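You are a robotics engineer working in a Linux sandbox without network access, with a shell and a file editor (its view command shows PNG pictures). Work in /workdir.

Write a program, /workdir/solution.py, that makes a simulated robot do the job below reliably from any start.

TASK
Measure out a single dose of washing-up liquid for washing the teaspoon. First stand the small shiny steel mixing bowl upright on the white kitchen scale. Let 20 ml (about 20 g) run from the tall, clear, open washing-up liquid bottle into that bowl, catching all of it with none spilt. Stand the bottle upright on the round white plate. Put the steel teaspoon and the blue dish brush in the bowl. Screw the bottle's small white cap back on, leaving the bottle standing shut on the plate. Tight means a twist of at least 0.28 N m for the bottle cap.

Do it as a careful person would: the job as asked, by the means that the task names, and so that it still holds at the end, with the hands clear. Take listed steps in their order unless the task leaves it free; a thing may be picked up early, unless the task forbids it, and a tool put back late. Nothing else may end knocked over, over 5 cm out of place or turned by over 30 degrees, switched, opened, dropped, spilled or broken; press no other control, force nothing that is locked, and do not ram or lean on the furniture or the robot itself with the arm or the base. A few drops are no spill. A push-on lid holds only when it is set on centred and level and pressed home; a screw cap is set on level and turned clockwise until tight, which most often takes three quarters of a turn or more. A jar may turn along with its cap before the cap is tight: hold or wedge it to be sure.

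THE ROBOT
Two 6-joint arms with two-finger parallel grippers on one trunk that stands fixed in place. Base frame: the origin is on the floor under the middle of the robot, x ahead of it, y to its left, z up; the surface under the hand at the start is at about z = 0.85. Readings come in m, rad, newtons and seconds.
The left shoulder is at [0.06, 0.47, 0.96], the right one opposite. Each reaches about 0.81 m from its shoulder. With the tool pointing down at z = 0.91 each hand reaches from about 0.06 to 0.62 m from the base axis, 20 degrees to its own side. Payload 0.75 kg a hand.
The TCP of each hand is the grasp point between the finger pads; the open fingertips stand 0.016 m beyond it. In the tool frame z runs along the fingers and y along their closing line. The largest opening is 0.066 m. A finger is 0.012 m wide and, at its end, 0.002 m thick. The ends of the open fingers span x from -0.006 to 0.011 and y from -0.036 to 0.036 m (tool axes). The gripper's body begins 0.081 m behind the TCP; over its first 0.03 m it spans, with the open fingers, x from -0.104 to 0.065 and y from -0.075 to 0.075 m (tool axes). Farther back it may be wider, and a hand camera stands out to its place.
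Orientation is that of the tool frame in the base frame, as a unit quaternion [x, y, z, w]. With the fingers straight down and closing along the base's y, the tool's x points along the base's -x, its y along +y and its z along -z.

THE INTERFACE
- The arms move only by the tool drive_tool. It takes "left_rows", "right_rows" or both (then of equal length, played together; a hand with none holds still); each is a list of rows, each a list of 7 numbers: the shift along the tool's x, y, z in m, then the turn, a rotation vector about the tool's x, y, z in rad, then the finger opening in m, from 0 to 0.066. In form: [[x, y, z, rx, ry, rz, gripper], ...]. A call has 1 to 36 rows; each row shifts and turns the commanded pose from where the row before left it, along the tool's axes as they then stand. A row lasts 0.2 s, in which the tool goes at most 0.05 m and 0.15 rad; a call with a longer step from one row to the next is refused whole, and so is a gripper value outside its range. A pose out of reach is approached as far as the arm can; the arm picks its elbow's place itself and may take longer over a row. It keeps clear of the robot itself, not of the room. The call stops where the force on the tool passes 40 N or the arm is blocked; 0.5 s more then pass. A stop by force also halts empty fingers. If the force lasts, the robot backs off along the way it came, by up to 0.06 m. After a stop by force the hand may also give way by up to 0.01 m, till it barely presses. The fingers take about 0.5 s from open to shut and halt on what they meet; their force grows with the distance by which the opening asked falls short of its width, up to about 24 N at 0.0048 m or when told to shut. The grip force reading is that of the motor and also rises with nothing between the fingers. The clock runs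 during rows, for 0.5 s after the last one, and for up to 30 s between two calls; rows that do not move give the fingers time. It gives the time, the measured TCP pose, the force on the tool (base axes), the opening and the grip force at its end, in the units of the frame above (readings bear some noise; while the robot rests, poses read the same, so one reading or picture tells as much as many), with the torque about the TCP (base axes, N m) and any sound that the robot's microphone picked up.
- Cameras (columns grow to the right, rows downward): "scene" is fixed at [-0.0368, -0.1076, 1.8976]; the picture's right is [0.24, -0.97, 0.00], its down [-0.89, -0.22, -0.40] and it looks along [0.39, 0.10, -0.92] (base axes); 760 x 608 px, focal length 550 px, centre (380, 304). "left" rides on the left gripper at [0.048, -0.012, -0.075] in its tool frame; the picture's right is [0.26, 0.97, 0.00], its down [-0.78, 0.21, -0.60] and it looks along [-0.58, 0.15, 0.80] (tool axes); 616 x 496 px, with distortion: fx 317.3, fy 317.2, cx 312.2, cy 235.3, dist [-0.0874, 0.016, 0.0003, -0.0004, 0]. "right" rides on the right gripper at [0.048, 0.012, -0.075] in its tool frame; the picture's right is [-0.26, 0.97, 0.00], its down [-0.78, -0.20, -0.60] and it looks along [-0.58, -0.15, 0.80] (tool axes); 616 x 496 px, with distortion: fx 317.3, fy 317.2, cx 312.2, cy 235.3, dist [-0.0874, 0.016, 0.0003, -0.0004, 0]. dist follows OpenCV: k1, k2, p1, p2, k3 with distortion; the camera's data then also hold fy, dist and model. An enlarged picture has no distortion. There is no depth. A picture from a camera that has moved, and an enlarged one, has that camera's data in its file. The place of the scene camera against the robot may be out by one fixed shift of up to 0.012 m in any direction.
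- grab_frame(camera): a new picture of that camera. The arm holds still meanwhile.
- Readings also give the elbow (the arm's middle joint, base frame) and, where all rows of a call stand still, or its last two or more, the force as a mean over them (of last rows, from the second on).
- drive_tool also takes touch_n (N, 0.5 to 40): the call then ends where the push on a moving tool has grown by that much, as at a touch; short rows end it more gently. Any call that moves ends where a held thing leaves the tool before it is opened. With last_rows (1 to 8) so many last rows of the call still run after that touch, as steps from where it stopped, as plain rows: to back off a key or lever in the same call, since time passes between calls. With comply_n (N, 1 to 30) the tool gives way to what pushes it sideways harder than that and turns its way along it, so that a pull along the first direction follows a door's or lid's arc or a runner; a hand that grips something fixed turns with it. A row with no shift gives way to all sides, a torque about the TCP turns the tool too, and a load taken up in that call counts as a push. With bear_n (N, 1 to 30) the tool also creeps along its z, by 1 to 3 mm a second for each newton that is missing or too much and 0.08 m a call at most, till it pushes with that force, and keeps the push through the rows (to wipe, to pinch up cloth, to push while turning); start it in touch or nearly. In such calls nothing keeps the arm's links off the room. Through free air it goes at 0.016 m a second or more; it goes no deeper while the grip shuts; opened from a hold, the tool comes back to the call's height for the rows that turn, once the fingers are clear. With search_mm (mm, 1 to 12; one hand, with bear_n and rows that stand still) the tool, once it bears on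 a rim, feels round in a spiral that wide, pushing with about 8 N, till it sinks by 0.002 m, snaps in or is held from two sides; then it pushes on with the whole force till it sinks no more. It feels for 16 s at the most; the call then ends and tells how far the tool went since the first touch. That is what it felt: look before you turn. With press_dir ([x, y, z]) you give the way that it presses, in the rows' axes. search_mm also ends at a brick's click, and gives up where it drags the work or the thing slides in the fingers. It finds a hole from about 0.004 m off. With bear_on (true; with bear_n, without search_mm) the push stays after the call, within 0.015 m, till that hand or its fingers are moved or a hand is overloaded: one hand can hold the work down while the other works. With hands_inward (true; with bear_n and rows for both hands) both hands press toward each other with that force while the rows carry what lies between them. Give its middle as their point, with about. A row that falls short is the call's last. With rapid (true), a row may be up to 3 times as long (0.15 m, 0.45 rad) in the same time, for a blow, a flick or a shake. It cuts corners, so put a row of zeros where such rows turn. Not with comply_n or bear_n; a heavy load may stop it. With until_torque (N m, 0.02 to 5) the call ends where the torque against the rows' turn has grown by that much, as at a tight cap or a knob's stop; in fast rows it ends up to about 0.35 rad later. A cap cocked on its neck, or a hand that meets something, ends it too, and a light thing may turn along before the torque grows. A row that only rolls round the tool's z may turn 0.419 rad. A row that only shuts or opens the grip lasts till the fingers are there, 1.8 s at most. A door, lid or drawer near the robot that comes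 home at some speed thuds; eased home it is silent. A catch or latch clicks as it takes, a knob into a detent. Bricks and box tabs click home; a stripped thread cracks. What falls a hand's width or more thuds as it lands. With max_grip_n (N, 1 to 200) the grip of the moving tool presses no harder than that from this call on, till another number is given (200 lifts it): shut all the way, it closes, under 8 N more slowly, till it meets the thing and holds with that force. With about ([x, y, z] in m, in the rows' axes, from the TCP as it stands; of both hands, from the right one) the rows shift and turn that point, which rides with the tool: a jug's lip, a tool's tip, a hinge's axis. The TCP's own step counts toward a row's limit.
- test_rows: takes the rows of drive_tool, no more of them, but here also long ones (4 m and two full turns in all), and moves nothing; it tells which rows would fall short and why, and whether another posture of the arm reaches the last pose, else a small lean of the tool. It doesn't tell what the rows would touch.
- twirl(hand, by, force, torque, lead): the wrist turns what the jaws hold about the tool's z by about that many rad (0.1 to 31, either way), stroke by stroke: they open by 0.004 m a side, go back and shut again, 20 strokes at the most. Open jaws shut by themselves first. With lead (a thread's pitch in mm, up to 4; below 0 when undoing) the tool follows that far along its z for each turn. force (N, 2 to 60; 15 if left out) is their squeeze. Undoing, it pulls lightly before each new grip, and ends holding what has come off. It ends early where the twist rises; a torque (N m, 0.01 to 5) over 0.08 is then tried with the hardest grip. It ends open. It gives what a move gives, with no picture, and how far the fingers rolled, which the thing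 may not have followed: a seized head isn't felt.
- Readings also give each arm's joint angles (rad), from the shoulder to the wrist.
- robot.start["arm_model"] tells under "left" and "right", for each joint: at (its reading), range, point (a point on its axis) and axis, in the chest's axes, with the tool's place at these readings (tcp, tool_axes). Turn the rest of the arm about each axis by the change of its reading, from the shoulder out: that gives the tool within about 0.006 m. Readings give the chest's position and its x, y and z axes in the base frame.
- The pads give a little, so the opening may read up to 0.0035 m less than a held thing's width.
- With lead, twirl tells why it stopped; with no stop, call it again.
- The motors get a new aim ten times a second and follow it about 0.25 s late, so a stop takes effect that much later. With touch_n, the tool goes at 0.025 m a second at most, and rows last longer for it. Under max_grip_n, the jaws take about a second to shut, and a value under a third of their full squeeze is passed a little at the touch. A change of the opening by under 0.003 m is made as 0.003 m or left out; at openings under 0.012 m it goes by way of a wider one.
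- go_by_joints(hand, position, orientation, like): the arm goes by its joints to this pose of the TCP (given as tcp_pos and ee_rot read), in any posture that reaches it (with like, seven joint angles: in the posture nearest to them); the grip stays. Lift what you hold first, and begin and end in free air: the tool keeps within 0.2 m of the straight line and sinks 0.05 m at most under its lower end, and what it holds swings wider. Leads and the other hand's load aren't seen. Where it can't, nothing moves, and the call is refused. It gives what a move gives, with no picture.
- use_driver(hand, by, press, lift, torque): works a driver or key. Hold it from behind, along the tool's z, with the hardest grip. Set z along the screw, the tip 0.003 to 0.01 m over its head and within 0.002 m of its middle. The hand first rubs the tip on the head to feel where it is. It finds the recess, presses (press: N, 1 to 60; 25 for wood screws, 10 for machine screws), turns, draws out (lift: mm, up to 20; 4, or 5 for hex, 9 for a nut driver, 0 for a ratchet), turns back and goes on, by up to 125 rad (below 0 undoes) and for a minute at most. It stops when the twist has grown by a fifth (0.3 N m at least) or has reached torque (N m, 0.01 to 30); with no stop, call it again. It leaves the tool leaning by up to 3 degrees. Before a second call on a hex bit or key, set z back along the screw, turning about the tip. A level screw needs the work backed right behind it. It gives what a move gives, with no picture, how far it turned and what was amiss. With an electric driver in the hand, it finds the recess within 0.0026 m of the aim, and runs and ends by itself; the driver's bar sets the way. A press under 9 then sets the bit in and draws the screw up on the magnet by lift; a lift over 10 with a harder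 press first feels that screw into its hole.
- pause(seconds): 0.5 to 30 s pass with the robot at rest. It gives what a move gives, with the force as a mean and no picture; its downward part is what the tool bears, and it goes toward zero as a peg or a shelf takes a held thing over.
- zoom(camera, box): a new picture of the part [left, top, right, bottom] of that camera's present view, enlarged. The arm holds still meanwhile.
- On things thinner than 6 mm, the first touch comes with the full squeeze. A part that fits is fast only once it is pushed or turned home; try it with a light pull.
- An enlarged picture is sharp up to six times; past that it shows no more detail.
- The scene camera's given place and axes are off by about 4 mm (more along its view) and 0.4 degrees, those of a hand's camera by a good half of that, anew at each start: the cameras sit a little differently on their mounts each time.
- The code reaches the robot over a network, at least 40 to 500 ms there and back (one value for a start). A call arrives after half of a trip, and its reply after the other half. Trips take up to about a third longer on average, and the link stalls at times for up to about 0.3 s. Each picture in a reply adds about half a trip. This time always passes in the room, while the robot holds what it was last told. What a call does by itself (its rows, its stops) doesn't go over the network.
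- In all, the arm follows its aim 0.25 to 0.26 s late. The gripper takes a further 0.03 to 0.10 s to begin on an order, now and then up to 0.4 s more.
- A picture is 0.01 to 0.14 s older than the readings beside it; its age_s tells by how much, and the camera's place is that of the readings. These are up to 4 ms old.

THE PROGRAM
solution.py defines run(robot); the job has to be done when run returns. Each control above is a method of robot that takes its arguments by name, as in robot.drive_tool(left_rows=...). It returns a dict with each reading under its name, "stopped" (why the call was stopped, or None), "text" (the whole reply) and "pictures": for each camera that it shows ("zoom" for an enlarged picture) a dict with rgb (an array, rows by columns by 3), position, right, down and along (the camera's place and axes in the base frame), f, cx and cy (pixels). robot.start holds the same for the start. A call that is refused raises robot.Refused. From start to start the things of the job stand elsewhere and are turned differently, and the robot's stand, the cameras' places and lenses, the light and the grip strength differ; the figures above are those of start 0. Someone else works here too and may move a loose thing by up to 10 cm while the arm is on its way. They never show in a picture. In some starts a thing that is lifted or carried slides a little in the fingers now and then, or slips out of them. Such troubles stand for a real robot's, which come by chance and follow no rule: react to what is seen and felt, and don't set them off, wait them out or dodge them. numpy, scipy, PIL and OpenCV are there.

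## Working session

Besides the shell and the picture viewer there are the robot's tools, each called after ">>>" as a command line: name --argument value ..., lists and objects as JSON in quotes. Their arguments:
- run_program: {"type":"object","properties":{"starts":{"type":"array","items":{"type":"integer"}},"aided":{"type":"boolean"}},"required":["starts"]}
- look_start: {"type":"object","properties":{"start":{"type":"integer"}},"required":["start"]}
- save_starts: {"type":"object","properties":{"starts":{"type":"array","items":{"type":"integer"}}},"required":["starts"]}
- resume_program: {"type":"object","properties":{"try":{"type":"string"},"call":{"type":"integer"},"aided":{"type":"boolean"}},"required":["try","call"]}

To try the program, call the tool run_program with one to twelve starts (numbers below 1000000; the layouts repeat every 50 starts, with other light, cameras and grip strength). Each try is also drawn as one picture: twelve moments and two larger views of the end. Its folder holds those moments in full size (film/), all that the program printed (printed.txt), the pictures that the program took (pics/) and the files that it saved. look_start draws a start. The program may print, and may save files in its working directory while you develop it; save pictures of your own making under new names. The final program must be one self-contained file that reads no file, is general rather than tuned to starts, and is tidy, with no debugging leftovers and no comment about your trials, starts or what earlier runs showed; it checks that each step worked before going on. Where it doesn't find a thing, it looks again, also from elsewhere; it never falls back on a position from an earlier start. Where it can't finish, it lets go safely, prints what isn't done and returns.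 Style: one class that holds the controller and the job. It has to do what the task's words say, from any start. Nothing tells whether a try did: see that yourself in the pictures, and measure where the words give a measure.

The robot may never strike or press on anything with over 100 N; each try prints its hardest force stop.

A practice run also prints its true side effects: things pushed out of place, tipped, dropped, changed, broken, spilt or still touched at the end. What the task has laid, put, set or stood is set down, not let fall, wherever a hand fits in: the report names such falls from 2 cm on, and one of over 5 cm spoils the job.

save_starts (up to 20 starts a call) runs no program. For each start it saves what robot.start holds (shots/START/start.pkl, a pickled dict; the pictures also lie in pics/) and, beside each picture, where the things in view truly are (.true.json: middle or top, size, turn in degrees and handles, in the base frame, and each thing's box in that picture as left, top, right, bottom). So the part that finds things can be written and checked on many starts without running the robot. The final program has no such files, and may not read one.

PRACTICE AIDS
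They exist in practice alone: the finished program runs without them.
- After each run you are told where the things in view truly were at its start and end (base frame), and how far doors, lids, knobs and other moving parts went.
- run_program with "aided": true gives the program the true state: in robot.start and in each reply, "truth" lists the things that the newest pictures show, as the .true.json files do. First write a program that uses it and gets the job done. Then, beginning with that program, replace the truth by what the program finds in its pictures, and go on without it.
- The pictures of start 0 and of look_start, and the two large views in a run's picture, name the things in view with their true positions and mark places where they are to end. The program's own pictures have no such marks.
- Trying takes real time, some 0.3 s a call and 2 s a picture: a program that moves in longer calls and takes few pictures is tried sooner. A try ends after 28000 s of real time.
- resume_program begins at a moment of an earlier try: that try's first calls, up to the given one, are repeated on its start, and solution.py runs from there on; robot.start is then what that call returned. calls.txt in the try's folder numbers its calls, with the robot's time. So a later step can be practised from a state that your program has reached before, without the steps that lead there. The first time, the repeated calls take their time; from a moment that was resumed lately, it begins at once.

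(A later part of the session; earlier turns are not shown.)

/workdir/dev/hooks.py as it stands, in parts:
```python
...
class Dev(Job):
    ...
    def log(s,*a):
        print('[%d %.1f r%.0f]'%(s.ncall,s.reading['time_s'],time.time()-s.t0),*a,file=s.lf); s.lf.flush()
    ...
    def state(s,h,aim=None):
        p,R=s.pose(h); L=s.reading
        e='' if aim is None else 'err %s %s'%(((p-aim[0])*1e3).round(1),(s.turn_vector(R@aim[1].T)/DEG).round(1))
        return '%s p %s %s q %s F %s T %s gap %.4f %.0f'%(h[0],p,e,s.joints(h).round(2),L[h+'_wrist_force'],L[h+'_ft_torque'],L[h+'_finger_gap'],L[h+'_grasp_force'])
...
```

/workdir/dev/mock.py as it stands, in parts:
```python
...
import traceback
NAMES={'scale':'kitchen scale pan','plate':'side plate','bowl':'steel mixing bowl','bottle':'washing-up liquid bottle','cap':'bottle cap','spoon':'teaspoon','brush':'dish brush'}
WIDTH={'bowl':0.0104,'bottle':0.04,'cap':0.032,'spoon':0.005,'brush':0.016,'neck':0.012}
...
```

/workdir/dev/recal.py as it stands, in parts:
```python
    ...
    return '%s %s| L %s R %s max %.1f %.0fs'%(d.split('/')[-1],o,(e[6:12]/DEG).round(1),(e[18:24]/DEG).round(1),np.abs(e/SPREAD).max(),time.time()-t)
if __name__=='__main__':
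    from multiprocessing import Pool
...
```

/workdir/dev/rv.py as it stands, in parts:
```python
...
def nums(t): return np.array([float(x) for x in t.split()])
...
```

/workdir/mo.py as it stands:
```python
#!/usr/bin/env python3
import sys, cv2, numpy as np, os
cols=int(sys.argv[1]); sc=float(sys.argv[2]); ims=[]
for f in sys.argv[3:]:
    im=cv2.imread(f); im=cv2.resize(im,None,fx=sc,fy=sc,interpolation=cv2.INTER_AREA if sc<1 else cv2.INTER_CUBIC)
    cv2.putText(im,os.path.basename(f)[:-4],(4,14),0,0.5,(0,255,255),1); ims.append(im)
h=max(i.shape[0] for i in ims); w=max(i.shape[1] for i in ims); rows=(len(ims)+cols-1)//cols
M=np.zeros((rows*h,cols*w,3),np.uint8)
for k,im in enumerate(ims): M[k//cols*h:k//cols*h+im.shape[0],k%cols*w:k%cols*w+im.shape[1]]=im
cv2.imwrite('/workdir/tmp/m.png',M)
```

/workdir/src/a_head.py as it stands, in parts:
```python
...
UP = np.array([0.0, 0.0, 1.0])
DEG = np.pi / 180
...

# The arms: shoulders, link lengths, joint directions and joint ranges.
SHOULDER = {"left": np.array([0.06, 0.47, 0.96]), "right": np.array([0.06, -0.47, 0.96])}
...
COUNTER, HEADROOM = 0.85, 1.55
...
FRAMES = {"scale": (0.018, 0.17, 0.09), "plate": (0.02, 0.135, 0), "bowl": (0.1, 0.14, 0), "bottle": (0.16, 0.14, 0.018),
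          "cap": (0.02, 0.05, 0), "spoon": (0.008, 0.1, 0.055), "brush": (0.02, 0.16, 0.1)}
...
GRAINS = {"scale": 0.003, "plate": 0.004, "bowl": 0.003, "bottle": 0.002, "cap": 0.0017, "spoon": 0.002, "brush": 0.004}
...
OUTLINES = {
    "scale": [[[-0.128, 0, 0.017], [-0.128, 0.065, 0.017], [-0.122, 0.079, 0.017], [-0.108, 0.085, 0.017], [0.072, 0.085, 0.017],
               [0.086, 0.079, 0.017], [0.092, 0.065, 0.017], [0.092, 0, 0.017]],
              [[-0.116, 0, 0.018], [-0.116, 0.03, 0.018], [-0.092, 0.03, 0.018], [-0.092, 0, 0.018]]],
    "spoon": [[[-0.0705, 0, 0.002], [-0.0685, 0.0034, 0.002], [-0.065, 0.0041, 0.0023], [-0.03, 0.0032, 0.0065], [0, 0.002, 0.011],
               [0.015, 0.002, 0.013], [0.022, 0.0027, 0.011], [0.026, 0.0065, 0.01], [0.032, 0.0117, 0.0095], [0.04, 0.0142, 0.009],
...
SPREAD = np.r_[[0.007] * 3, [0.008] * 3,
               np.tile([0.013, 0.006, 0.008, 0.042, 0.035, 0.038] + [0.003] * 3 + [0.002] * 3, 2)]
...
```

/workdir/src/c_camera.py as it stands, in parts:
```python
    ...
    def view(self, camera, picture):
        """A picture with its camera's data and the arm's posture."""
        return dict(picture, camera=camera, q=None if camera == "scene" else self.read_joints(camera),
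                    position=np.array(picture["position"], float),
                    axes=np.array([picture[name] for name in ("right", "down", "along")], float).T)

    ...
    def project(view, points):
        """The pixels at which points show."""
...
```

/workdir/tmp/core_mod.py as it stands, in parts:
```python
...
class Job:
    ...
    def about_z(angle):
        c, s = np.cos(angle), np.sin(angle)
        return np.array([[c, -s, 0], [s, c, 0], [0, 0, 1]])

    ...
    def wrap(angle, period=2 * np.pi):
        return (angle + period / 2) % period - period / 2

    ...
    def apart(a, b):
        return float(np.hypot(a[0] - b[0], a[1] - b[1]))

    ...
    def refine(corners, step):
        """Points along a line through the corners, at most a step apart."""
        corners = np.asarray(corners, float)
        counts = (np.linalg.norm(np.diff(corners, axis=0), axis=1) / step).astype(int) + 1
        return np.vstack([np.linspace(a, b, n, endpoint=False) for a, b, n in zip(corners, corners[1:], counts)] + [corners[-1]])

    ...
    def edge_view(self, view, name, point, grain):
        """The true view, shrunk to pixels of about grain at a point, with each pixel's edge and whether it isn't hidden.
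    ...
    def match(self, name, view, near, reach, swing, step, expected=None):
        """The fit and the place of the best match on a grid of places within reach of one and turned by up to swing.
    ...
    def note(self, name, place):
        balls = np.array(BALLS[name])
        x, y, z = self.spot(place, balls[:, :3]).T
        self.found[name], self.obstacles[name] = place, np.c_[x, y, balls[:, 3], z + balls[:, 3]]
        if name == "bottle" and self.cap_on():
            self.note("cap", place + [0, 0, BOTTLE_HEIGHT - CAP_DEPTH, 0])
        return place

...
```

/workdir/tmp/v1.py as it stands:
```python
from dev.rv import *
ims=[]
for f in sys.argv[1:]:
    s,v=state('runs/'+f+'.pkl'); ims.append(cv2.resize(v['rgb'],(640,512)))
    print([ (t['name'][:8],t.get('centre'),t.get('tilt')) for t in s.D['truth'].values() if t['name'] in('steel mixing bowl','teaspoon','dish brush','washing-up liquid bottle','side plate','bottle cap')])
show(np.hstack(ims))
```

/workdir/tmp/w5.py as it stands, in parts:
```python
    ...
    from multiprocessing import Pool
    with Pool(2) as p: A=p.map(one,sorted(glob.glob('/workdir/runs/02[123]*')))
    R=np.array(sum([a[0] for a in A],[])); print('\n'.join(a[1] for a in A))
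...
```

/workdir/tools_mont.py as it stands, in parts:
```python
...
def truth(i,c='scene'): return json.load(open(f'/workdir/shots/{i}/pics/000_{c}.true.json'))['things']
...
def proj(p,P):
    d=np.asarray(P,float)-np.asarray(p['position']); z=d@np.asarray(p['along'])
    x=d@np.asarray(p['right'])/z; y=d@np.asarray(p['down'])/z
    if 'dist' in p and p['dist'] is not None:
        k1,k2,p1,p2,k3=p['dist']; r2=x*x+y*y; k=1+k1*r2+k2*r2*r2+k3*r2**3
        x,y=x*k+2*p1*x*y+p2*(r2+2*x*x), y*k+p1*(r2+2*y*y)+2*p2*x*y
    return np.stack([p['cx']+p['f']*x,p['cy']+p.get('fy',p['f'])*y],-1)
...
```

```bash
cd /workdir && grep "spoon" runs/023_start24/log.txt | head -12 | cut -c1-200; awk '/STEP put_spoon_in/{f=1} f' runs/023_start24/log.txt | grep -v "^  File\|^    \|^$" | cut -c1-230 | head -100
```

```text
[51 77.7 r130] SEARCH spoon scene
[53 77.7 r141] LOCATE spoon scene fit 0.39 LOW [0.5946 0.4782 0.85   1.7455] moved 9.7 off [253.6 502.2] -106.0 v053_scene.pkl 4.4s
[54 77.7 r142] LOCATE spoon scene fit 0.40 ok [0.5944 0.4782 0.85   1.7478] moved 10.7 off [253.4 502.2] -105.9 v054_scene.pkl 1.2s
[55 77.7 r144] LOCATE spoon scene fit 0.41 ok [ 0.2724 -0.6188  0.85   -1.5744] moved 11.3 off [ -68.6 -594.8] 63.8 v055_scene.pkl 1.6s
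[56 77.7 r145] LOCATE spoon scene fit 0.41 ok [ 0.274   0.066   0.85   -1.6188] moved 0.0 off [-67.  90.] 61.2 v056_scene.pkl 1.6s
[57 77.7 r147] LOCATE spoon scene fit 0.27 LOW [ 0.6484 -0.4798  0.85    1.6601] moved 9.7 off [ 307.4 -455.8] -110.9 v057_scene.pkl 1.6s
[57 77.7 r147] SEARCH spoon scene
[59 77.7 r161] LOCATE spoon scene fit 0.41 ok [0.5946 0.4778 0.85   1.7523] moved 9.9 off [253.6 501.8] -105.6 v059_scene.pkl 5.1s
[60 77.7 r163] LOCATE spoon scene fit 0.40 ok [0.5944 0.4782 0.85   1.7478] moved 10.7 off [253.4 502.2] -105.9 v060_scene.pkl 1.2s
[61 77.7 r164] LOCATE spoon scene fit 0.41 ok [ 0.274   0.066   0.85   -1.6188] moved 0.0 off [-67.  90.] 61.2 v061_scene.pkl 1.3s
[62 77.7 r165] LOCATE spoon scene fit 0.40 ok [ 0.2724 -0.6188  0.85   -1.5744] moved 11.3 off [ -68.6 -594.8] 63.8 v062_scene.pkl 1.1s
[63 77.7 r166] LOCATE spoon scene fit 0.28 LOW [ 0.6488 -0.4794  0.85    1.6533] moved 9.3 off [ 307.8 -455.4] -111.3 v063_scene.pkl 1.3s
[293 462.8 r1166] ==== STEP put_spoon_in
[293 462.8 r1166] SEARCH spoon scene
[295 462.8 r1174] LOCATE spoon scene fit 0.34 LOW [0.5856 0.4778 0.85   1.6175] moved 15.3 off [244.6 501.8] -113.3 v295_scene.pkl 3.4s
[296 462.8 r1175] LOCATE spoon scene fit 0.34 LOW [ 0.6088  0.432   0.85   -1.4646] moved 1.2 off [267.8 456. ] 70.1 v296_scene.pkl 1.0s
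[297 462.8 r1176] LOCATE spoon scene fit 0.41 ok [ 0.274   0.0652  0.85   -1.6113] moved 0.8 off [-67.   89.2] 61.7 v297_scene.pkl 1.1s
[298 462.8 r1177] LOCATE spoon scene fit 0.40 ok [ 0.2724 -0.6168  0.85   -1.5744] moved 13.3 off [ -68.6 -592.8] 63.8 v298_scene.pkl 0.9s
[299 462.8 r1178] LOCATE spoon scene fit 0.28 LOW [ 0.6488 -0.4802  0.85    1.6533] moved 9.2 off [ 307.8 -456.2] -111.3 v299_scene.pkl 0.9s
[299 462.8 r1178] SEARCH spoon scene
[301 462.8 r1187] LOCATE spoon scene fit 0.34 LOW [0.5856 0.4774 0.85   1.6244] moved 15.5 off [244.6 501.4] -112.9 v301_scene.pkl 3.9s
[302 462.8 r1188] LOCATE spoon scene fit 0.41 ok [ 0.274   0.066   0.85   -1.6188] moved 0.0 off [-67.  90.] 61.2 v302_scene.pkl 1.0s
[303 462.8 r1189] LOCATE spoon scene fit 0.40 LOW [ 0.2724 -0.618   0.85   -1.5744] moved 12.1 off [ -68.6 -594. ] 63.8 v303_scene.pkl 0.9s
[304 462.8 r1189] LOCATE spoon scene fit 0.34 LOW [ 0.6084  0.4328  0.85   -1.4783] moved 1.8 off [267.4 456.8] 69.3 v304_scene.pkl 0.9s
[305 462.8 r1190] LOCATE spoon scene fit 0.29 LOW [ 0.6484 -0.4798  0.85    1.6601] moved 9.7 off [ 307.4 -455.8] -110.9 v305_scene.pkl 1.0s
[305 462.8 r1190]   choose cost 0.15 best 0.00 24 q [ 0.62 -0.45  1.52  0.    1.81 -0.  ] room 0.110 0.0s
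[305 462.8 r1190]   choose cost 0.15 best 0.00 24 q [ 0.62 -0.45  1.52  0.    1.81 -0.  ] room 0.110 0.0s
[306 479.0 r1195]   drive 25 r p [ 0.2531 -0.3327  1.207 ] err [-0.3 -0.8  0.3] [-0.9 -0.4 -1.1] q [ 0.64 -0.45  1.52 -0.03  1.82  0.03] F [1.8, 0.1, -6.5] T [-0.29, 0.25, -0.1] gap 0.0660 0
[306 479.0 r1195] SEARCH spoon right
[309 480.1 r1207] LOCATE spoon right fit 0.09 LOW [ 0.3602 -0.6506  0.85   -2.3839] moved 21.2 off [  19.2 -626.6] 17.4 v309_right.pkl 4.6s
[310 480.1 r1208] LOCATE spoon right fit 0.34 LOW [ 0.6568 -0.6924  0.85    1.8182] moved 2.7 off [ 315.8 -668.4] -101.8 v310_right.pkl 1.1s
[311 480.1 r1209] LOCATE spoon right fit 0.35 LOW [ 0.274  -0.2284  0.85   -1.6303] moved 17.6 off [ -67.  -204.4] 60.6 v311_right.pkl 0.9s
[312 480.1 r1210] LOCATE spoon right fit 0.34 LOW [ 0.642  -0.4838  0.85    1.7906] moved 3.8 off [ 301.  -459.8] -103.4 v312_right.pkl 0.8s
[313 480.1 r1210] LOCATE spoon right fit 0.29 LOW [ 0.642  -0.5034  0.85   -1.8235] moved 17.7 off [ 301.  -479.4] 49.5 v313_right.pkl 0.8s
[314 491.9 r1215]   drive 25 r p [ 0.1977 -0.6292  1.1598] err [-2.3  0.8 -0.2] [0.8 0.1 0.2] q [-0.87 -0.43  1.65  0.01  1.93 -0.02] F [1.3, 0.3, 4.5] T [-0.32, -0.19, -0.03] gap 0.0660 0
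[314 491.9 r1215]   choose cost 0.15 best 0.00 24 q [ 0.63 -0.46  1.53 -0.    1.81  0.  ] room 0.110 0.0s
[314 491.9 r1215]   choose cost 0.15 best 0.00 24 q [ 0.63 -0.46  1.53 -0.    1.81  0.  ] room 0.110 0.0s
[315 497.6 r1220]   drive 25 r p [ 0.2506 -0.3305  1.2074] err [1.  0.5 0.7] [-0.6 -0.2 -0.7] q [ 0.64 -0.45  1.52 -0.02  1.82  0.02] F [1.8, -0.4, -6.0] T [-0.2, 0.32, -0.03] gap 0.0660 0
[315 497.6 r1220] SEARCH spoon right
[318 498.6 r1230] LOCATE spoon right fit 0.35 LOW [ 0.2734 -0.2388  0.85   -1.6424] moved 7.6 off [ -67.6 -214.8] 59.9 v318_right.pkl 3.8s
[319 498.6 r1231] LOCATE spoon right fit 0.09 LOW [ 0.347  -0.646   0.85   -2.7532] moved 17.2 off [   6. -622.] -3.7 v319_right.pkl 0.9s
[320 498.6 r1232] LOCATE spoon right fit 0.31 LOW [ 0.643  -0.4662  0.85    1.7557] moved 16.3 off [ 302.  -442.2] -105.4 v320_right.pkl 0.8s
[321 498.6 r1232] LOCATE spoon right fit 0.44 ok [0.3028 0.3184 0.85   1.9175] moved 11.5 off [-38.2 342.4] -96.1 v321_right.pkl 0.8s
[322 498.6 r1234] LOCATE spoon right fit 0.40 LOW [ 0.6584 -0.6928  0.85    1.8312] moved 2.8 off [ 317.4 -668.8] -101.1 v322_right.pkl 1.2s
[323 509.7 r1239]   drive 26 r p [ 0.2007 -0.6289  1.1592] err [ 0.7  1.1 -0.8] [0.4 0.  0.4] q [-0.85 -0.42  1.65  0.    1.92 -0.01] F [0.7, 0.1, 3.2] T [-0.26, -0.19, 0.01] gap 0.0660 0
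[323 509.7 r1239]   choose cost 0.15 best 0.00 24 q [ 0.41  0.13  0.92  0.    1.83 -0.  ] room 0.058 0.0s
[323 509.7 r1239]   choose cost 0.15 best 0.00 24 q [ 0.41  0.13  0.92  0.    1.83 -0.  ] room 0.058 0.0s
[324 514.7 r1243]   drive 22 r p [ 0.4372 -0.3076  1.205 ] err [ 2.6 -2.5 -1.7] [-0.   0.1 -0.4] q [ 0.41  0.13  0.92  0.    1.83 -0.  ] F [-16.3, -7.4, -18.4] T [0.13, -0.3, 0.02] gap 0.0660 0
[324 514.7 r1243] SEARCH spoon right
[327 515.8 r1255] LOCATE spoon right fit 0.33 LOW [ 0.7416 -0.6772  0.85   -2.0771] moved 8.8 off [ 400.6 -653.2] 35.0 v327_right.pkl 4.8s
[328 515.8 r1256] LOCATE spoon right fit 0.26 LOW [ 0.6076 -0.6856  0.85   -2.0969] moved 13.7 off [ 266.6 -661.6] 33.9 v328_right.pkl 1.0s
[329 515.8 r1257] LOCATE spoon right fit 0.32 LOW [ 0.6986 -0.4664  0.85   -1.6604] moved 1.6 off [ 357.6 -442.4] 58.9 v329_right.pkl 0.9s
[330 515.8 r1258] LOCATE spoon right fit 0.32 LOW [ 0.6948 -0.2458  0.85   -1.722 ] moved 15.2 off [ 353.8 -221.8] 55.3 v330_right.pkl 0.7s
[331 515.8 r1259] LOCATE spoon right fit 0.34 LOW [ 0.357   0.0124  0.85   -2.456 ] moved 17.4 off [16.  36.4] 13.3 v331_right.pkl 1.0s
[332 526.9 r1264]   drive 22 r p [ 0.2023 -0.6242  1.1612] err [2.3 5.8 1.2] [ 0.6 -0.9  1.7] q [-0.84 -0.44  1.65  0.02  1.92 -0.02] F [8.1, -8.2, 8.5] T [-0.25, -0.13, -0.01] gap 0.0660 0
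[332 526.9 r1264]   choose cost 0.15 best 0.00 24 q [-0.26 -0.64  1.63  0.    1.88 -0.  ] room 0.110 0.0s
[332 526.9 r1264]   choose cost 0.15 best 0.00 24 q [-0.26 -0.64  1.63  0.    1.88 -0.  ] room 0.110 0.0s
[333 529.5 r1266]   drive 10 r p [ 0.2274 -0.5158  1.2038] err [-0.2 -1.1 -2.9] [ 0.8  0.2 -0.1] q [-0.29 -0.64  1.64  0.02  1.88 -0.02] F [1.0, -3.0, -4.9] T [0.15, 0.33, 0.05] gap 0.0660 0
[333 529.5 r1266] SEARCH spoon right
[336 530.6 r1275] LOCATE spoon right fit 0.53 OK [ 0.6964 -0.1486  0.85    1.6986] moved 2.4 off [ 355.4 -124.6] -108.7 v336_right.pkl 3.8s
[337 530.6 r1276] LOCATE spoon right fit 0.42 ok [ 0.2664 -0.4766  0.85    1.5279] moved 18.1 off [ -74.6 -452.6] -118.5 v337_right.pkl 0.8s
[338 530.6 r1277] LOCATE spoon right fit 0.33 LOW [ 0.2636 -0.61    0.85   -1.5866] moved 4.8 off [ -77.4 -586. ] 63.1 v338_right.pkl 0.8s
[339 530.6 r1278] LOCATE spoon right fit 0.41 ok [ 0.6466 -0.2488  0.85   -1.725 ] moved 15.2 off [ 305.6 -224.8] 55.2 v339_right.pkl 1.0s
[340 530.6 r1279] LOCATE spoon right fit 0.34 LOW [ 0.6736 -0.723   0.85   -0.2017] moved 14.4 off [ 332.6 -699. ] 142.4 v340_right.pkl 1.0s
[341 537.9 r1283]   drive 10 r p [ 0.2025 -0.626   1.1603] err [2.5 4.  0.3] [ 0.6 -1.2  1.7] q [-0.85 -0.43  1.65  0.02  1.91 -0.02] F [0.6, 0.5, 5.8] T [0.09, -0.05, 0.07] gap 0.0660 0
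[341 537.9 r1283]   choose NONE of 378 0.0s
[341 537.9 r1283] MISHAP put_spoon_in Traceback (most recent call last):
RuntimeError: the left arm has no way to do it
[341 537.9 r1283] ==== STEP put_spoon_in
[342 537.9 r1284] LOCATE spoon scene fit 0.31 LOW [ 0.682  -0.1374  0.85    1.5979] moved 18.2 off [ 341.  -113.4] -114.4 v342_scene.pkl 0.9s
[342 537.9 r1284] SEARCH spoon scene
[344 537.9 r1291] LOCATE spoon scene fit 0.33 LOW [0.5856 0.4778 0.85   1.6175] moved 15.3 off [244.6 501.8] -113.3 v344_scene.pkl 2.9s
[345 537.9 r1292] LOCATE spoon scene fit 0.39 LOW [ 0.2724 -0.6224  0.85   -1.5744] moved 7.8 off [ -68.6 -598.4] 63.8 v345_scene.pkl 0.9s
[346 537.9 r1293] LOCATE spoon scene fit 0.35 LOW [ 0.6088  0.4324  0.85   -1.4646] moved 1.3 off [267.8 456.4] 70.1 v346_scene.pkl 0.9s
[347 537.9 r1294] LOCATE spoon scene fit 0.41 ok [ 0.274   0.0652  0.85   -1.6113] moved 0.8 off [-67.   89.2] 61.7 v347_scene.pkl 1.0s
[348 537.9 r1295] LOCATE spoon scene fit 0.29 LOW [ 0.6488 -0.4794  0.85    1.6533] moved 9.3 off [ 307.8 -455.4] -111.3 v348_scene.pkl 1.1s
[348 537.9 r1295] SEARCH spoon scene
[350 537.9 r1304] LOCATE spoon scene fit 0.34 LOW [0.5856 0.4778 0.85   1.6175] moved 15.3 off [244.6 501.8] -113.3 v350_scene.pkl 5.4s
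[351 537.9 r1305] LOCATE spoon scene fit 0.41 ok [ 0.274   0.066   0.85   -1.6188] moved 0.0 off [-67.  90.] 61.2 v351_scene.pkl 1.1s
[352 537.9 r1306] LOCATE spoon scene fit 0.35 LOW [ 0.6084  0.4328  0.85   -1.4714] moved 1.8 off [267.4 456.8] 69.7 v352_scene.pkl 1.1s
[353 537.9 r1308] LOCATE spoon scene fit 0.41 ok [ 0.2724 -0.6198  0.85   -1.5812] moved 7.4 off [ -68.6 -595.8] 63.4 v353_scene.pkl 1.1s
[354 537.9 r1309] LOCATE spoon scene fit 0.28 LOW [ 0.6488 -0.4802  0.85    1.6465] moved 9.2 off [ 307.8 -456.2] -111.7 v354_scene.pkl 1.1s
[354 537.9 r1309]   choose cost 0.30 best 0.00 24 q [ 0.47  0.14  1.15  0.    1.33 -0.  ] room 0.056 0.0s
[354 537.9 r1309]   choose cost 0.30 best 0.00 24 q [ 0.47  0.14  1.15  0.    1.33 -0.  ] room 0.056 0.0s
[355 551.2 r1314]   drive 22 r p [ 0.4958 -0.25    1.1569] err [-0.1 -0.1 -2.2] [-0.5  0.2 -0.3] q [ 0.47  0.14  1.15 -0.01  1.33  0.01] F [-14.8, -8.8, -11.0] T [-0.15, 0.37, -0.03] gap 0.0660 0
[355 551.2 r1314] SEARCH spoon right
[358 552.3 r1323] LOCATE spoon right fit 0.44 ok [ 0.6766 -0.4948  0.85   -1.6582] moved 9.6 off [ 335.6 -470.8] 59.0 v358_right.pkl 3.8s
[359 552.3 r1324] LOCATE spoon right fit 0.47 ok [ 0.6584 -0.4878  0.85   -1.7258] moved 14.1 off [ 317.4 -463.8] 55.1 v359_right.pkl 1.0s
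[360 552.3 r1325] LOCATE spoon right fit 0.26 LOW [ 0.731  -0.0732  0.85    1.6188] moved 5.1 off [390.  -49.2] -113.2 v360_right.pkl 1.0s
[361 552.3 r1326] LOCATE spoon right fit 0.19 LOW [ 0.5926 -0.5178  0.85    0.7155] moved 20.4 off [ 251.6 -493.8] -165.0 v361_right.pkl 1.0s
[362 552.3 r1327] LOCATE spoon right fit 0.31 LOW [ 0.6948 -0.2732  0.85    1.7128] moved 14.8 off [ 353.8 -249.2] -107.9 v362_right.pkl 1.0s
[363 561.6 r1334]   drive 23 r p [ 0.1991 -0.6278  1.1624] err [-0.9  2.2  2.4] [-0.1 -0.3 -0.1] q [-0.85 -0.43  1.65  0.    1.92  0.  ] F [8.4, -6.7, 9.5] T [-0.36, -0.2, 0.01] gap 0.0660 0
[363 561.6 r1334]   choose cost 0.15 best 0.00 24 q [ 0.41  0.13  0.92  0.    1.83 -0.  ] room 0.058 0.0s
[363 561.6 r1334]   choose cost 0.15 best 0.00 24 q [ 0.41  0.13  0.92  0.    1.83 -0.  ] room 0.058 0.0s
[364 566.7 r1340]   drive 22 r p [ 0.434  -0.3057  1.2071] err [-0.6 -0.5  0.4] [ 0.1 -0.3 -1. ] q [ 0.42  0.12  0.93 -0.01  1.83  0.02] F [-14.8, -8.5, -15.4] T [-0.2, 0.26, -0.09] gap 0.0660 0
[364 566.7 r1340] SEARCH spoon right
[367 567.8 r1353] LOCATE spoon right fit 0.28 LOW [ 0.6914 -0.4698  0.85    1.7537] moved 0.9 off [ 350.4 -445.8] -105.5 v367_right.pkl 7.0s
[368 567.8 r1355] LOCATE spoon right fit 0.37 LOW [ 0.7208 -0.6742  0.85   -2.2299] moved 19.9 off [ 379.8 -650.2] 26.2 v368_right.pkl 1.5s
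[369 567.8 r1356] LOCATE spoon right fit 0.28 LOW [ 0.6118 -0.6732  0.85   -2.4472] moved 18.3 off [ 270.8 -649.2] 13.8 v369_right.pkl 1.3s
[370 567.8 r1357] LOCATE spoon right fit 0.41 ok [ 0.362   0.0068  0.85   -2.3425] moved 19.3 off [21.  30.8] 19.8 v370_right.pkl 1.2s
[371 567.8 r1358] LOCATE spoon right fit 0.09 LOW [ 0.3602  0.0316  0.85   -2.2289] moved 18.8 off [19.2 55.6] 26.3 v371_right.pkl 1.0s
[372 577.7 r1368]   drive 22 r p [ 0.2009 -0.6286  1.1592] err [ 0.9  1.4 -0.8] [ 0.1 -0.1  0.1] q [-0.85 -0.43  1.65  0.    1.92  0.  ] F [8.9, -7.1, 9.1] T [-0.21, -0.29, 0.06] gap 0.0660 0
[372 577.7 r1368]   choose cost 0.30 best 0.00 24 q [ 0.7  -0.08  1.42  0.    1.28 -0.  ] room 0.178 0.0s
[372 577.7 r1368]   choose cost 0.30 best 0.00 24 q [ 0.7  -0.08  1.42  0.    1.28 -0.  ] room 0.178 0.0s
[373 583.6 r1380]   drive 26 l p [0.3911 0.196  1.161 ] err [3.1 1.5 1.9] [ 0.4 -0.4  0.1] q [ 0.69 -0.07  1.4  -0.01  1.28 -0.01] F [-10.0, 9.4, -9.0] T [0.2, 0.38, 0.0] gap 0.0660 0
[373 583.6 r1380] SEARCH spoon left
[376 584.6 r1395] LOCATE spoon left fit 0.23 LOW [0.5852 0.43   0.85   2.0929] moved 14.3 off [244.2 454. ] -86.1 v376_left.pkl 8.4s
[377 584.6 r1397] LOCATE spoon left fit 0.38 LOW [0.6342 0.3646 0.85   1.7514] moved 12.0 off [293.2 388.6] -105.7 v377_left.pkl 1.6s
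[378 584.6 r1398] LOCATE spoon left fit 0.37 LOW [ 0.4978 -0.7706  0.85   -1.9333] moved 17.8 off [ 156.8 -746.6] 43.2 v378_left.pkl 1.2s
[379 584.6 r1399] LOCATE spoon left fit 0.48 ok [0.6052 0.3686 0.85   1.802 ] moved 19.2 off [264.2 392.6] -102.8 v379_left.pkl 1.3s
[380 584.6 r1401] LOCATE spoon left fit 0.16 LOW [ 0.4906 -0.7732  0.85   -2.0583] moved 24.6 off [ 149.6 -749.2] 36.1 v380_left.pkl 1.4s
[381 596.1 r1410]   drive 26 l p [0.2024 0.6315 1.1613] err [2.4 1.5 1.3] [ 0.  -0.2 -0.6] q [-0.85 -0.42  1.64  0.    1.92 -0.01] F [8.0, 7.5, 9.4] T [0.36, -0.16, 0.08] gap 0.0660 0
```

```bash
cd /workdir && ./py tmp/v1.py 023_start24/v052_scene 023_start24/v294_scene && cp tmp/m.png tmp/a.png && ./py tmp/v1.py 023_start21/v306_scene 023_start21/v320_right && ./py mo.py 1 1 tmp/a.png tmp/m.png; for d in runs/02[123]_start*; do echo -n "${d#runs/} "; awk '/==== STEP put_spoon_in/{f=1} /==== STEP put_brush/{exit} f&&/fingers 0(\.0)? l/{n=split($0,x," "); printf "%s ", x[n-1]}' $d/log.txt; grep -E "LOCATE spoon" $d/log.txt | head -3 | awk '{printf "%s:%s ", substr($6,1,1), $8}'; echo; done
```

```text
[('steel mi', [0.51, 0.28, 0.9], 0), ('washing-', [0.593, -0.101, 0.997], 0), ('side pla', [0.394, -0.283, 0.86], 0), ('teaspoon', [0.341, -0.024, 0.857], 0), ('dish bru', [0.331, 0.161, 0.87], 0)]
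[('steel mi', [0.563, 0.063, 0.918], 0), ('washing-', [0.375, -0.249, 1.003], 0), ('side pla', [0.378, -0.249, 0.86], 0), ('teaspoon', [0.341, -0.024, 0.857], 0), ('dish bru', [0.331, 0.161, 0.87], 0)]
[('steel mi', [0.563, 0.064, 0.918], 0), ('washing-', [0.364, -0.252, 1.003], 0), ('side pla', [0.362, -0.251, 0.86], 0), ('teaspoon', [0.442, -0.14, 0.858], 176), ('dish bru', [0.331, 0.202, 0.87], 0)]
[('steel mi', [0.563, 0.064, 0.918], 0), ('washing-', [0.364, -0.252, 1.003], 0), ('side pla', [0.362, -0.251, 0.86], 0), ('teaspoon', [0.442, -0.14, 0.858], 176), ('dish bru', [0.331, 0.202, 0.87], 0), ('bottle c', [0.559, -0.322, 0.872], 0)]
021_start0 0.0073 s:0.36 s:0.62 s:0.61 
021_start1 0.0070 s:0.64 s:0.65 l:0.57 
021_start13 0.0075 0.0000 0.0017 s:0.66 s:0.69 l:0.62 
021_start18 s:0.68 s:0.71 l:0.43 
021_start19 0.0073 s:0.62 s:0.60 l:0.55 
021_start25 0.0073 s:0.73 s:0.73 l:0.55 
021_start28 0.0069 s:0.71 s:0.70 l:0.52 
021_start32 0.0073 0.0000 0.0069 s:0.70 s:0.72 l:0.56 
021_start67 0.0072 s:0.59 s:0.61 l:0.63 
021_start8 s:0.38 s:0.36 s:0.40 
022_start10 0.0074 s:0.67 s:0.68 l:0.59 
022_start11 0.0070 s:0.61 s:0.60 l:0.56 
022_start16 0.0073 s:0.69 s:0.69 l:0.56 
022_start24 s:0.40 s:0.39 s:0.41 
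022_start25 0.0076 s:0.72 s:0.73 l:0.47 
022_start3 0.0070 s:0.65 s:0.64 l:0.54 
022_start34 0.0073 s:0.68 s:0.68 l:0.53 
022_start36 s:0.34 s:0.61 
022_start68 0.0067 s:0.66 s:0.67 l:0.35 
022_start7 0.0074 s:0.65 s:0.65 l:0.46 
022_start78 0.0070 s:0.69 s:0.70 l:0.52 
022_start8 0.0072 s:0.63 s:0.63 l:0.56 
023_start12 0.0067 s:0.63 s:0.64 l:0.59 
023_start14 
023_start15 0.0071 s:0.35 s:0.55 s:0.61 
023_start2 0.0072 s:0.70 s:0.69 l:0.50 
023_start20 0.0073 s:0.65 s:0.66 l:0.55 
023_start21 0.0000 0.0013 0.0000 s:0.65 s:0.63 l:0.59 
023_start24 0.0000 s:0.39 s:0.40 s:0.41 
023_start36 0.0068 0.0000 0.0073 s:0.33 s:0.33 s:0.59 
023_start4 0.0073 s:0.70 s:0.68 l:0.56 
023_start5 0.0074 s:0.62 s:0.64 l:0.54 
023_start6 
023_start9 0.0071 s:0.68 s:0.69 l:0.51 
```

View /workdir/tmp/m.png

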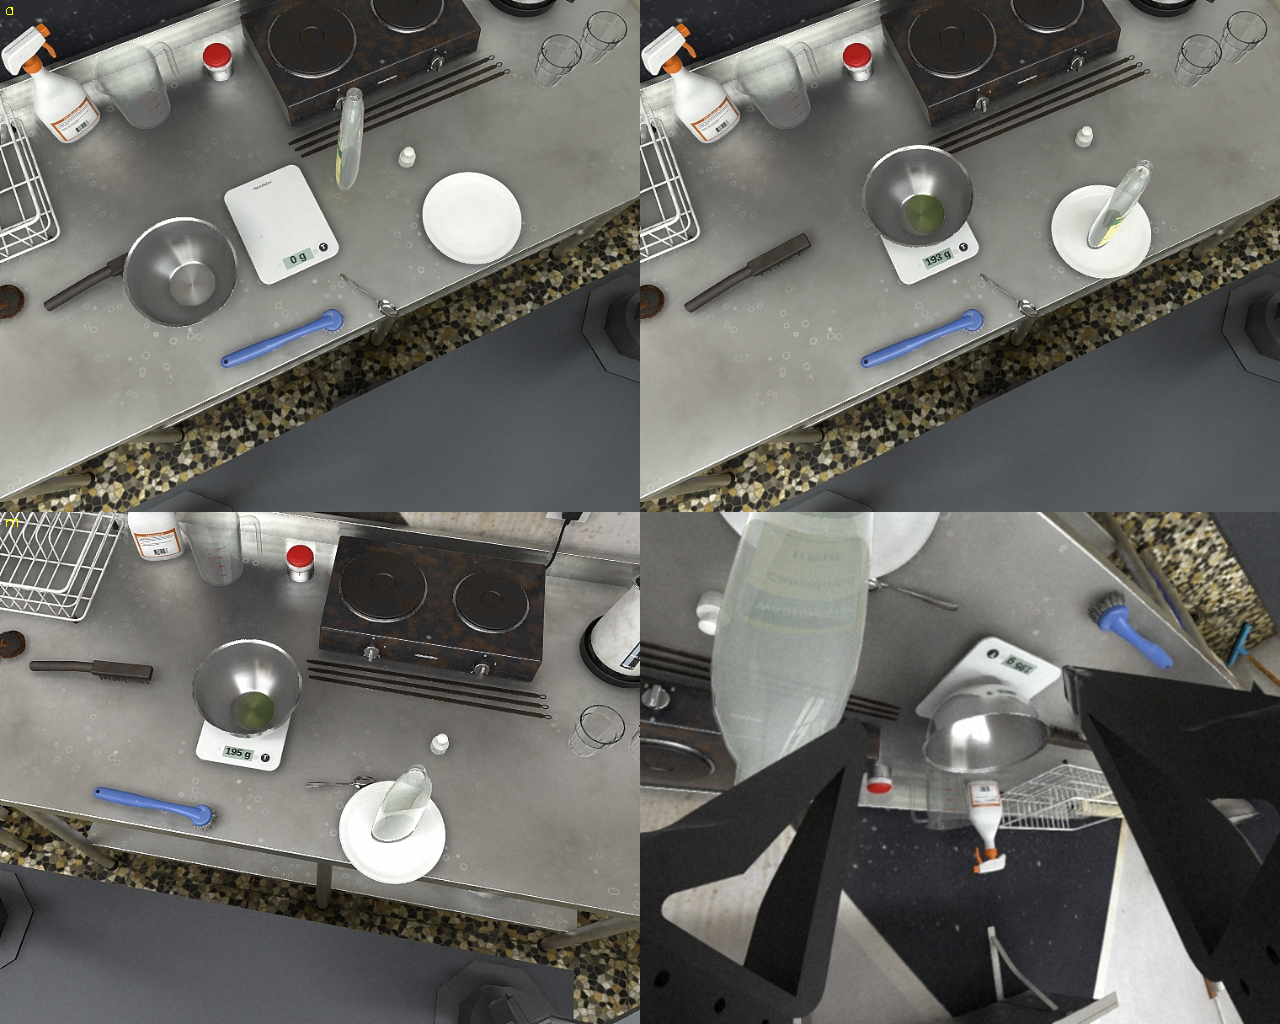

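```bash
cd /workdir
cat tools_mont.py | head -20; cat > tmp/w6.py <<'EOF'
from dev.rv import *
NAMES={'scale':'kitchen scale pan','plate':'side plate','bowl':'steel mixing bowl','bottle':'washing-up liquid bottle','spoon':'teaspoon','brush':'dish brush'}
def prep(i):
    s=job(i); T={t['name']:t for t in truth(i)}; W={}
    for n,m in NAMES.items():
        if m in T: t=T[m]; W[n]=np.r_[(t.get('centre') or t['top'])[:2],COUNTER,0 if n in('scale','plate','bowl') else t['yaw']*DEG]
    for n in ('scale','plate','bowl','bottle'): s.note(n,W[n])
    return s,W
def one(i):
    s,W=prep(i); name='spoon'; view=s.cameras['scene']
    if name not in W: return '%d none'%i
    edges = s.edge_view(view, name, np.array([0.48, view["position"][1], COUNTER + FRAMES[name][0]]), GRAINS[name]); edges["edges"][..., 2] = 1
    tiles = itertools.product(np.arange(0.28, 0.7, 0.13), np.arange(-0.69, 0.5, 0.13))
    L=sorted([s.match(name, edges, np.array([x, y, COUNTER, 0]), 0.065, np.pi, 1.5 * GRAINS[name]) for x, y in tiles],key=lambda m:-m[0])
    ok=[s.apart(p,W[name])<0.025 and abs(s.wrap(p[3]-W[name][3]))<0.3 for f,p in L]
    tf=s.match(name,edges,W[name],0.018,0.1,0.003)[0]
    return '%d rank %s true %.2f false %s'%(i,ok.index(True) if any(ok) else 'X',tf,' '.join('%.2f(%.2f,%.2f)'%(f,p[0]-W['scale'][0],p[1]-W['scale'][1]) for (f,p),o in list(zip(L,ok))[:4] if not o))
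if __name__=='__main__':
    from multiprocessing import Pool
    with Pool(2) as p:
        for r in p.imap(one,list(range(40))+list(range(50,90))):
            if 'rank 0' not in r: print(r)
EOF
time ./py tmp/w6.py
```

```text
import pickle, numpy as np, cv2, sys, json
def load(i): return pickle.load(open(f'/workdir/shots/{i}/start.pkl','rb'))
def truth(i,c='scene'): return json.load(open(f'/workdir/shots/{i}/pics/000_{c}.true.json'))['things']
def mont(ims, cols, name):
    h=max(i.shape[0] for i in ims); w=max(i.shape[1] for i in ims)
    rows=(len(ims)+cols-1)//cols
    M=np.zeros((rows*h,cols*w,3),np.uint8)
    for k,im in enumerate(ims):
        if im.ndim==2: im=np.dstack([im]*3)
        M[k//cols*h:k//cols*h+im.shape[0],k%cols*w:k%cols*w+im.shape[1]]=im
    cv2.imwrite(name,M[...,::-1])
def proj(p,P):
    d=np.asarray(P,float)-np.asarray(p['position']); z=d@np.asarray(p['along'])
    x=d@np.asarray(p['right'])/z; y=d@np.asarray(p['down'])/z
    if 'dist' in p and p['dist'] is not None:
        k1,k2,p1,p2,k3=p['dist']; r2=x*x+y*y; k=1+k1*r2+k2*r2*r2+k3*r2**3
        x,y=x*k+2*p1*x*y+p2*(r2+2*x*x), y*k+p1*(r2+2*y*y)+2*p2*x*y
    return np.stack([p['cx']+p['f']*x,p['cy']+p.get('fy',p['f'])*y],-1)
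def topview(p,z=0.85,x0=0.15,x1=0.85,y0=-0.6,y1=0.65,res=0.002):
    X,Y=np.meshgrid(np.arange(x1,x0,-res),np.arange(y1,y0,-res),indexing='ij')
15 rank 1 true 0.42 false 0.47(-0.19,0.34) 0.42(0.04,0.42) 0.40(0.04,0.42)
17 rank 1 true 0.42 false 0.45(0.03,0.42) 0.43(-0.21,0.26) 0.42(-0.29,-0.76)
19 rank 1 true 0.43 false 0.46(-0.20,0.28) 0.41(-0.20,0.16) 0.40(0.03,0.42)
23 rank 10 true 0.32 false 0.40(0.04,-0.83) 0.40(-0.21,0.13) 0.36(0.12,-0.51) 0.36(0.14,-0.28)
24 rank X true 0.40 false 0.43(0.03,0.40) 0.43(-0.24,0.03) 0.40(0.09,-0.33) 0.40(0.14,0.43)
36 rank 6 true 0.39 false 0.44(0.03,0.41) 0.42(-0.22,0.11) 0.41(0.04,0.41) 0.39(-0.21,0.10)
56 rank 13 true 0.34 false 0.44(0.04,-0.86) 0.41(0.04,-0.86) 0.40(0.04,0.41) 0.38(-0.19,0.24)
58 rank 4 true 0.41 false 0.43(0.04,0.43) 0.41(-0.24,0.25) 0.39(0.22,-0.51) 0.39(0.13,-0.86)
60 rank 8 true 0.41 false 0.49(0.14,0.52) 0.44(-0.21,0.15) 0.43(0.13,-0.15) 0.42(-0.22,0.15)
65 rank 2 true 0.38 false 0.45(0.03,0.41) 0.43(-0.20,0.33) 0.41(-0.29,-0.58)
73 rank 1 true 0.40 false 0.47(0.11,-0.48) 0.42(-0.21,0.10) 0.40(-0.20,0.21)
79 rank 3 true 0.41 false 0.44(-0.22,0.21) 0.44(-0.22,0.21) 0.43(0.15,-0.56)
86 rank 2 true 0.47 false 0.45(0.11,-0.51) 0.43(-0.21,0.22) 0.40(-0.21,0.22)
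87 rank 2 true 0.34 false 0.42(-0.23,0.12) 0.42(0.05,0.42) 0.39(0.05,-0.33)
real	3m27.364s
user	6m47.378s
sys	0m1.574s
```

```bash
cd /workdir && cat > tmp/w7.py <<'EOF'
from dev.rv import *
O=np.array(OUTLINES['spoon'][0])
def both(l): return [np.multiply(l,[1,s,1]) for s in(-1,1)]
def off(d):
    t=np.gradient(O[:,:2],axis=0); n=np.c_[-t[:,1],t[:,0]]/np.linalg.norm(t,axis=1)[:,None]; return np.c_[O[:,:2]+d*n,O[:,2]]
PARTS={'end':both(O[:3]),'handle':both(O[2:7]),'shoulder':both(O[6:10]),'bowl':both(O[9:]),
 'tail':both([[-0.12,0.004,0.002],[-0.076,0.004,0.002]]),'nose':both([[0.075,0.003,0.01],[0.12,0.003,0.01]]),
 'past':both([[-0.05,0.014,0.009],[0.02,0.014,0.009]])+both([[0.074,0.014,0.009],[0.11,0.014,0.009]]),
 'ring':both(off(0.008))}
def feats(s,ev,place):
    T=s.about_z(place[3]); out=[]
    for k,lines in PARTS.items():
        L=[s.refine(l,0.001) for l in lines]; p=np.vstack([(l[1:]+l[:-1])/2 for l in L]); t=np.vstack([np.diff(l,axis=0) for l in L])
        p=place[:3]+p@T.T; px=s.project(ev,p); al=s.project(ev,p+t@T.T)-px; a=2*np.arctan2(al[:,0],-al[:,1])
        e=cv2.remap(ev['edges'],px[None].astype(np.float32),None,cv2.INTER_LINEAR)[0]
        ag=e[:,0]*np.cos(a)+e[:,1]*np.sin(a); out.append(ag.sum()/(0.85*e[:,2].sum()+0.15*len(e)))
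        if k=='ring': out.append(np.hypot(e[:,0],e[:,1]).sum()/(0.85*e[:,2].sum()+0.15*len(e)))
    return out
def one(d):
    R=[]
    for m in re.finditer(r'LOCATE spoon (\w+) fit ([-\d.]+) \w+ \[([^\]]*)\] moved ([\d.]+) (?:off \[([^\]]*)\] ([-\d.]+))? +(\S+)',open(d+'/log.txt').read()):
        cam,fit,p,mv,o,yaw,f=m.groups(); p=nums(p); s,v=state(d+'/'+f); t=s.D['all'].get('teaspoon')
        dist=s.apart(p,t['centre']); lab=1 if dist<0.02 and abs(s.wrap(p[3]-t['yaw']*DEG))<0.15 else 0 if dist>0.08 else -1
        s.obstacles.pop('spoon',None)
        ev=s.edge_view(v,'spoon',p[:3]+0.008*UP,0.0005); R.append((d[-11:]+'/'+f,cam,lab,float(fit),p,feats(s,ev,p)))
    return R
if __name__=='__main__':
    from multiprocessing import Pool
    with Pool(2) as p: R=sum(p.map(one,sorted(glob.glob('runs/02[123]*'))),[])
    pickle.dump(R,open('tmp/w7.pkl','wb'))
    print(list(PARTS))
    for cam in('scene','hand'):
        for lab in(1,0):
            X=np.array([[r[3]]+r[5] for r in R if r[2]==lab and (r[1]=='scene')==(cam=='scene') and (lab or r[3]>0.36)]); print(cam,lab,len(X)); print(np.percentile(X,[0,10,50,90,100],axis=0).round(2))
EOF
./py tmp/w7.py
```

```text
['end', 'handle', 'shoulder', 'bowl', 'tail', 'nose', 'past', 'ring']
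scene 1 64
[[ 0.35  0.15  0.41  0.    0.   -0.11 -0.26 -0.08 -0.01  0.13]
 [ 0.59  0.33  0.65  0.43  0.49 -0.04 -0.08 -0.03  0.04  0.15]
 [ 0.65  0.49  0.74  0.57  0.64  0.   -0.    0.01  0.07  0.2 ]
 [ 0.71  0.77  0.82  0.82  0.8   0.1   0.11  0.1   0.11  0.24]
 [ 0.73  0.85  0.85  0.86  0.94  0.22  0.21  0.12  0.17  0.34]]
scene 0 87
[[ 0.37  0.    0.    0.    0.   -0.03 -0.06 -0.06 -0.08  0.07]
 [ 0.38  0.    0.    0.    0.   -0.01 -0.03 -0.01  0.01  0.09]
 [ 0.41  0.21  0.53  0.    0.27  0.29  0.    0.07  0.05  0.23]
 [ 0.43  0.33  0.67  0.31  0.64  0.52  0.09  0.12  0.19  0.42]
 [ 0.55  0.34  0.73  0.32  0.74  0.67  0.12  0.15  0.33  0.43]]
hand 1 33
[[ 0.35  0.    0.48  0.    0.   -0.16 -0.19 -0.09 -0.04  0.14]
 [ 0.44  0.    0.54  0.    0.   -0.14 -0.02 -0.04 -0.    0.19]
 [ 0.54  0.47  0.65  0.4   0.13  0.    0.    0.05  0.08  0.26]
 [ 0.59  0.62  0.72  0.58  0.46  0.14  0.    0.12  0.13  0.3 ]
 [ 0.63  0.7   0.79  0.68  0.74  0.31  0.19  0.19  0.2   0.35]]
hand 0 77
[[ 0.37  0.   -0.01 -0.06 -0.03 -0.07 -0.13 -0.07 -0.03  0.07]
 [ 0.37  0.1   0.48  0.    0.   -0.01  0.   -0.    0.01  0.15]
 [ 0.44  0.28  0.57  0.    0.    0.08  0.    0.09  0.08  0.21]
 [ 0.51  0.41  0.66  0.24  0.34  0.38  0.    0.31  0.23  0.32]
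 [ 0.55  0.67  0.75  0.55  0.65  0.78  0.13  0.43  0.31  0.4 ]]
```

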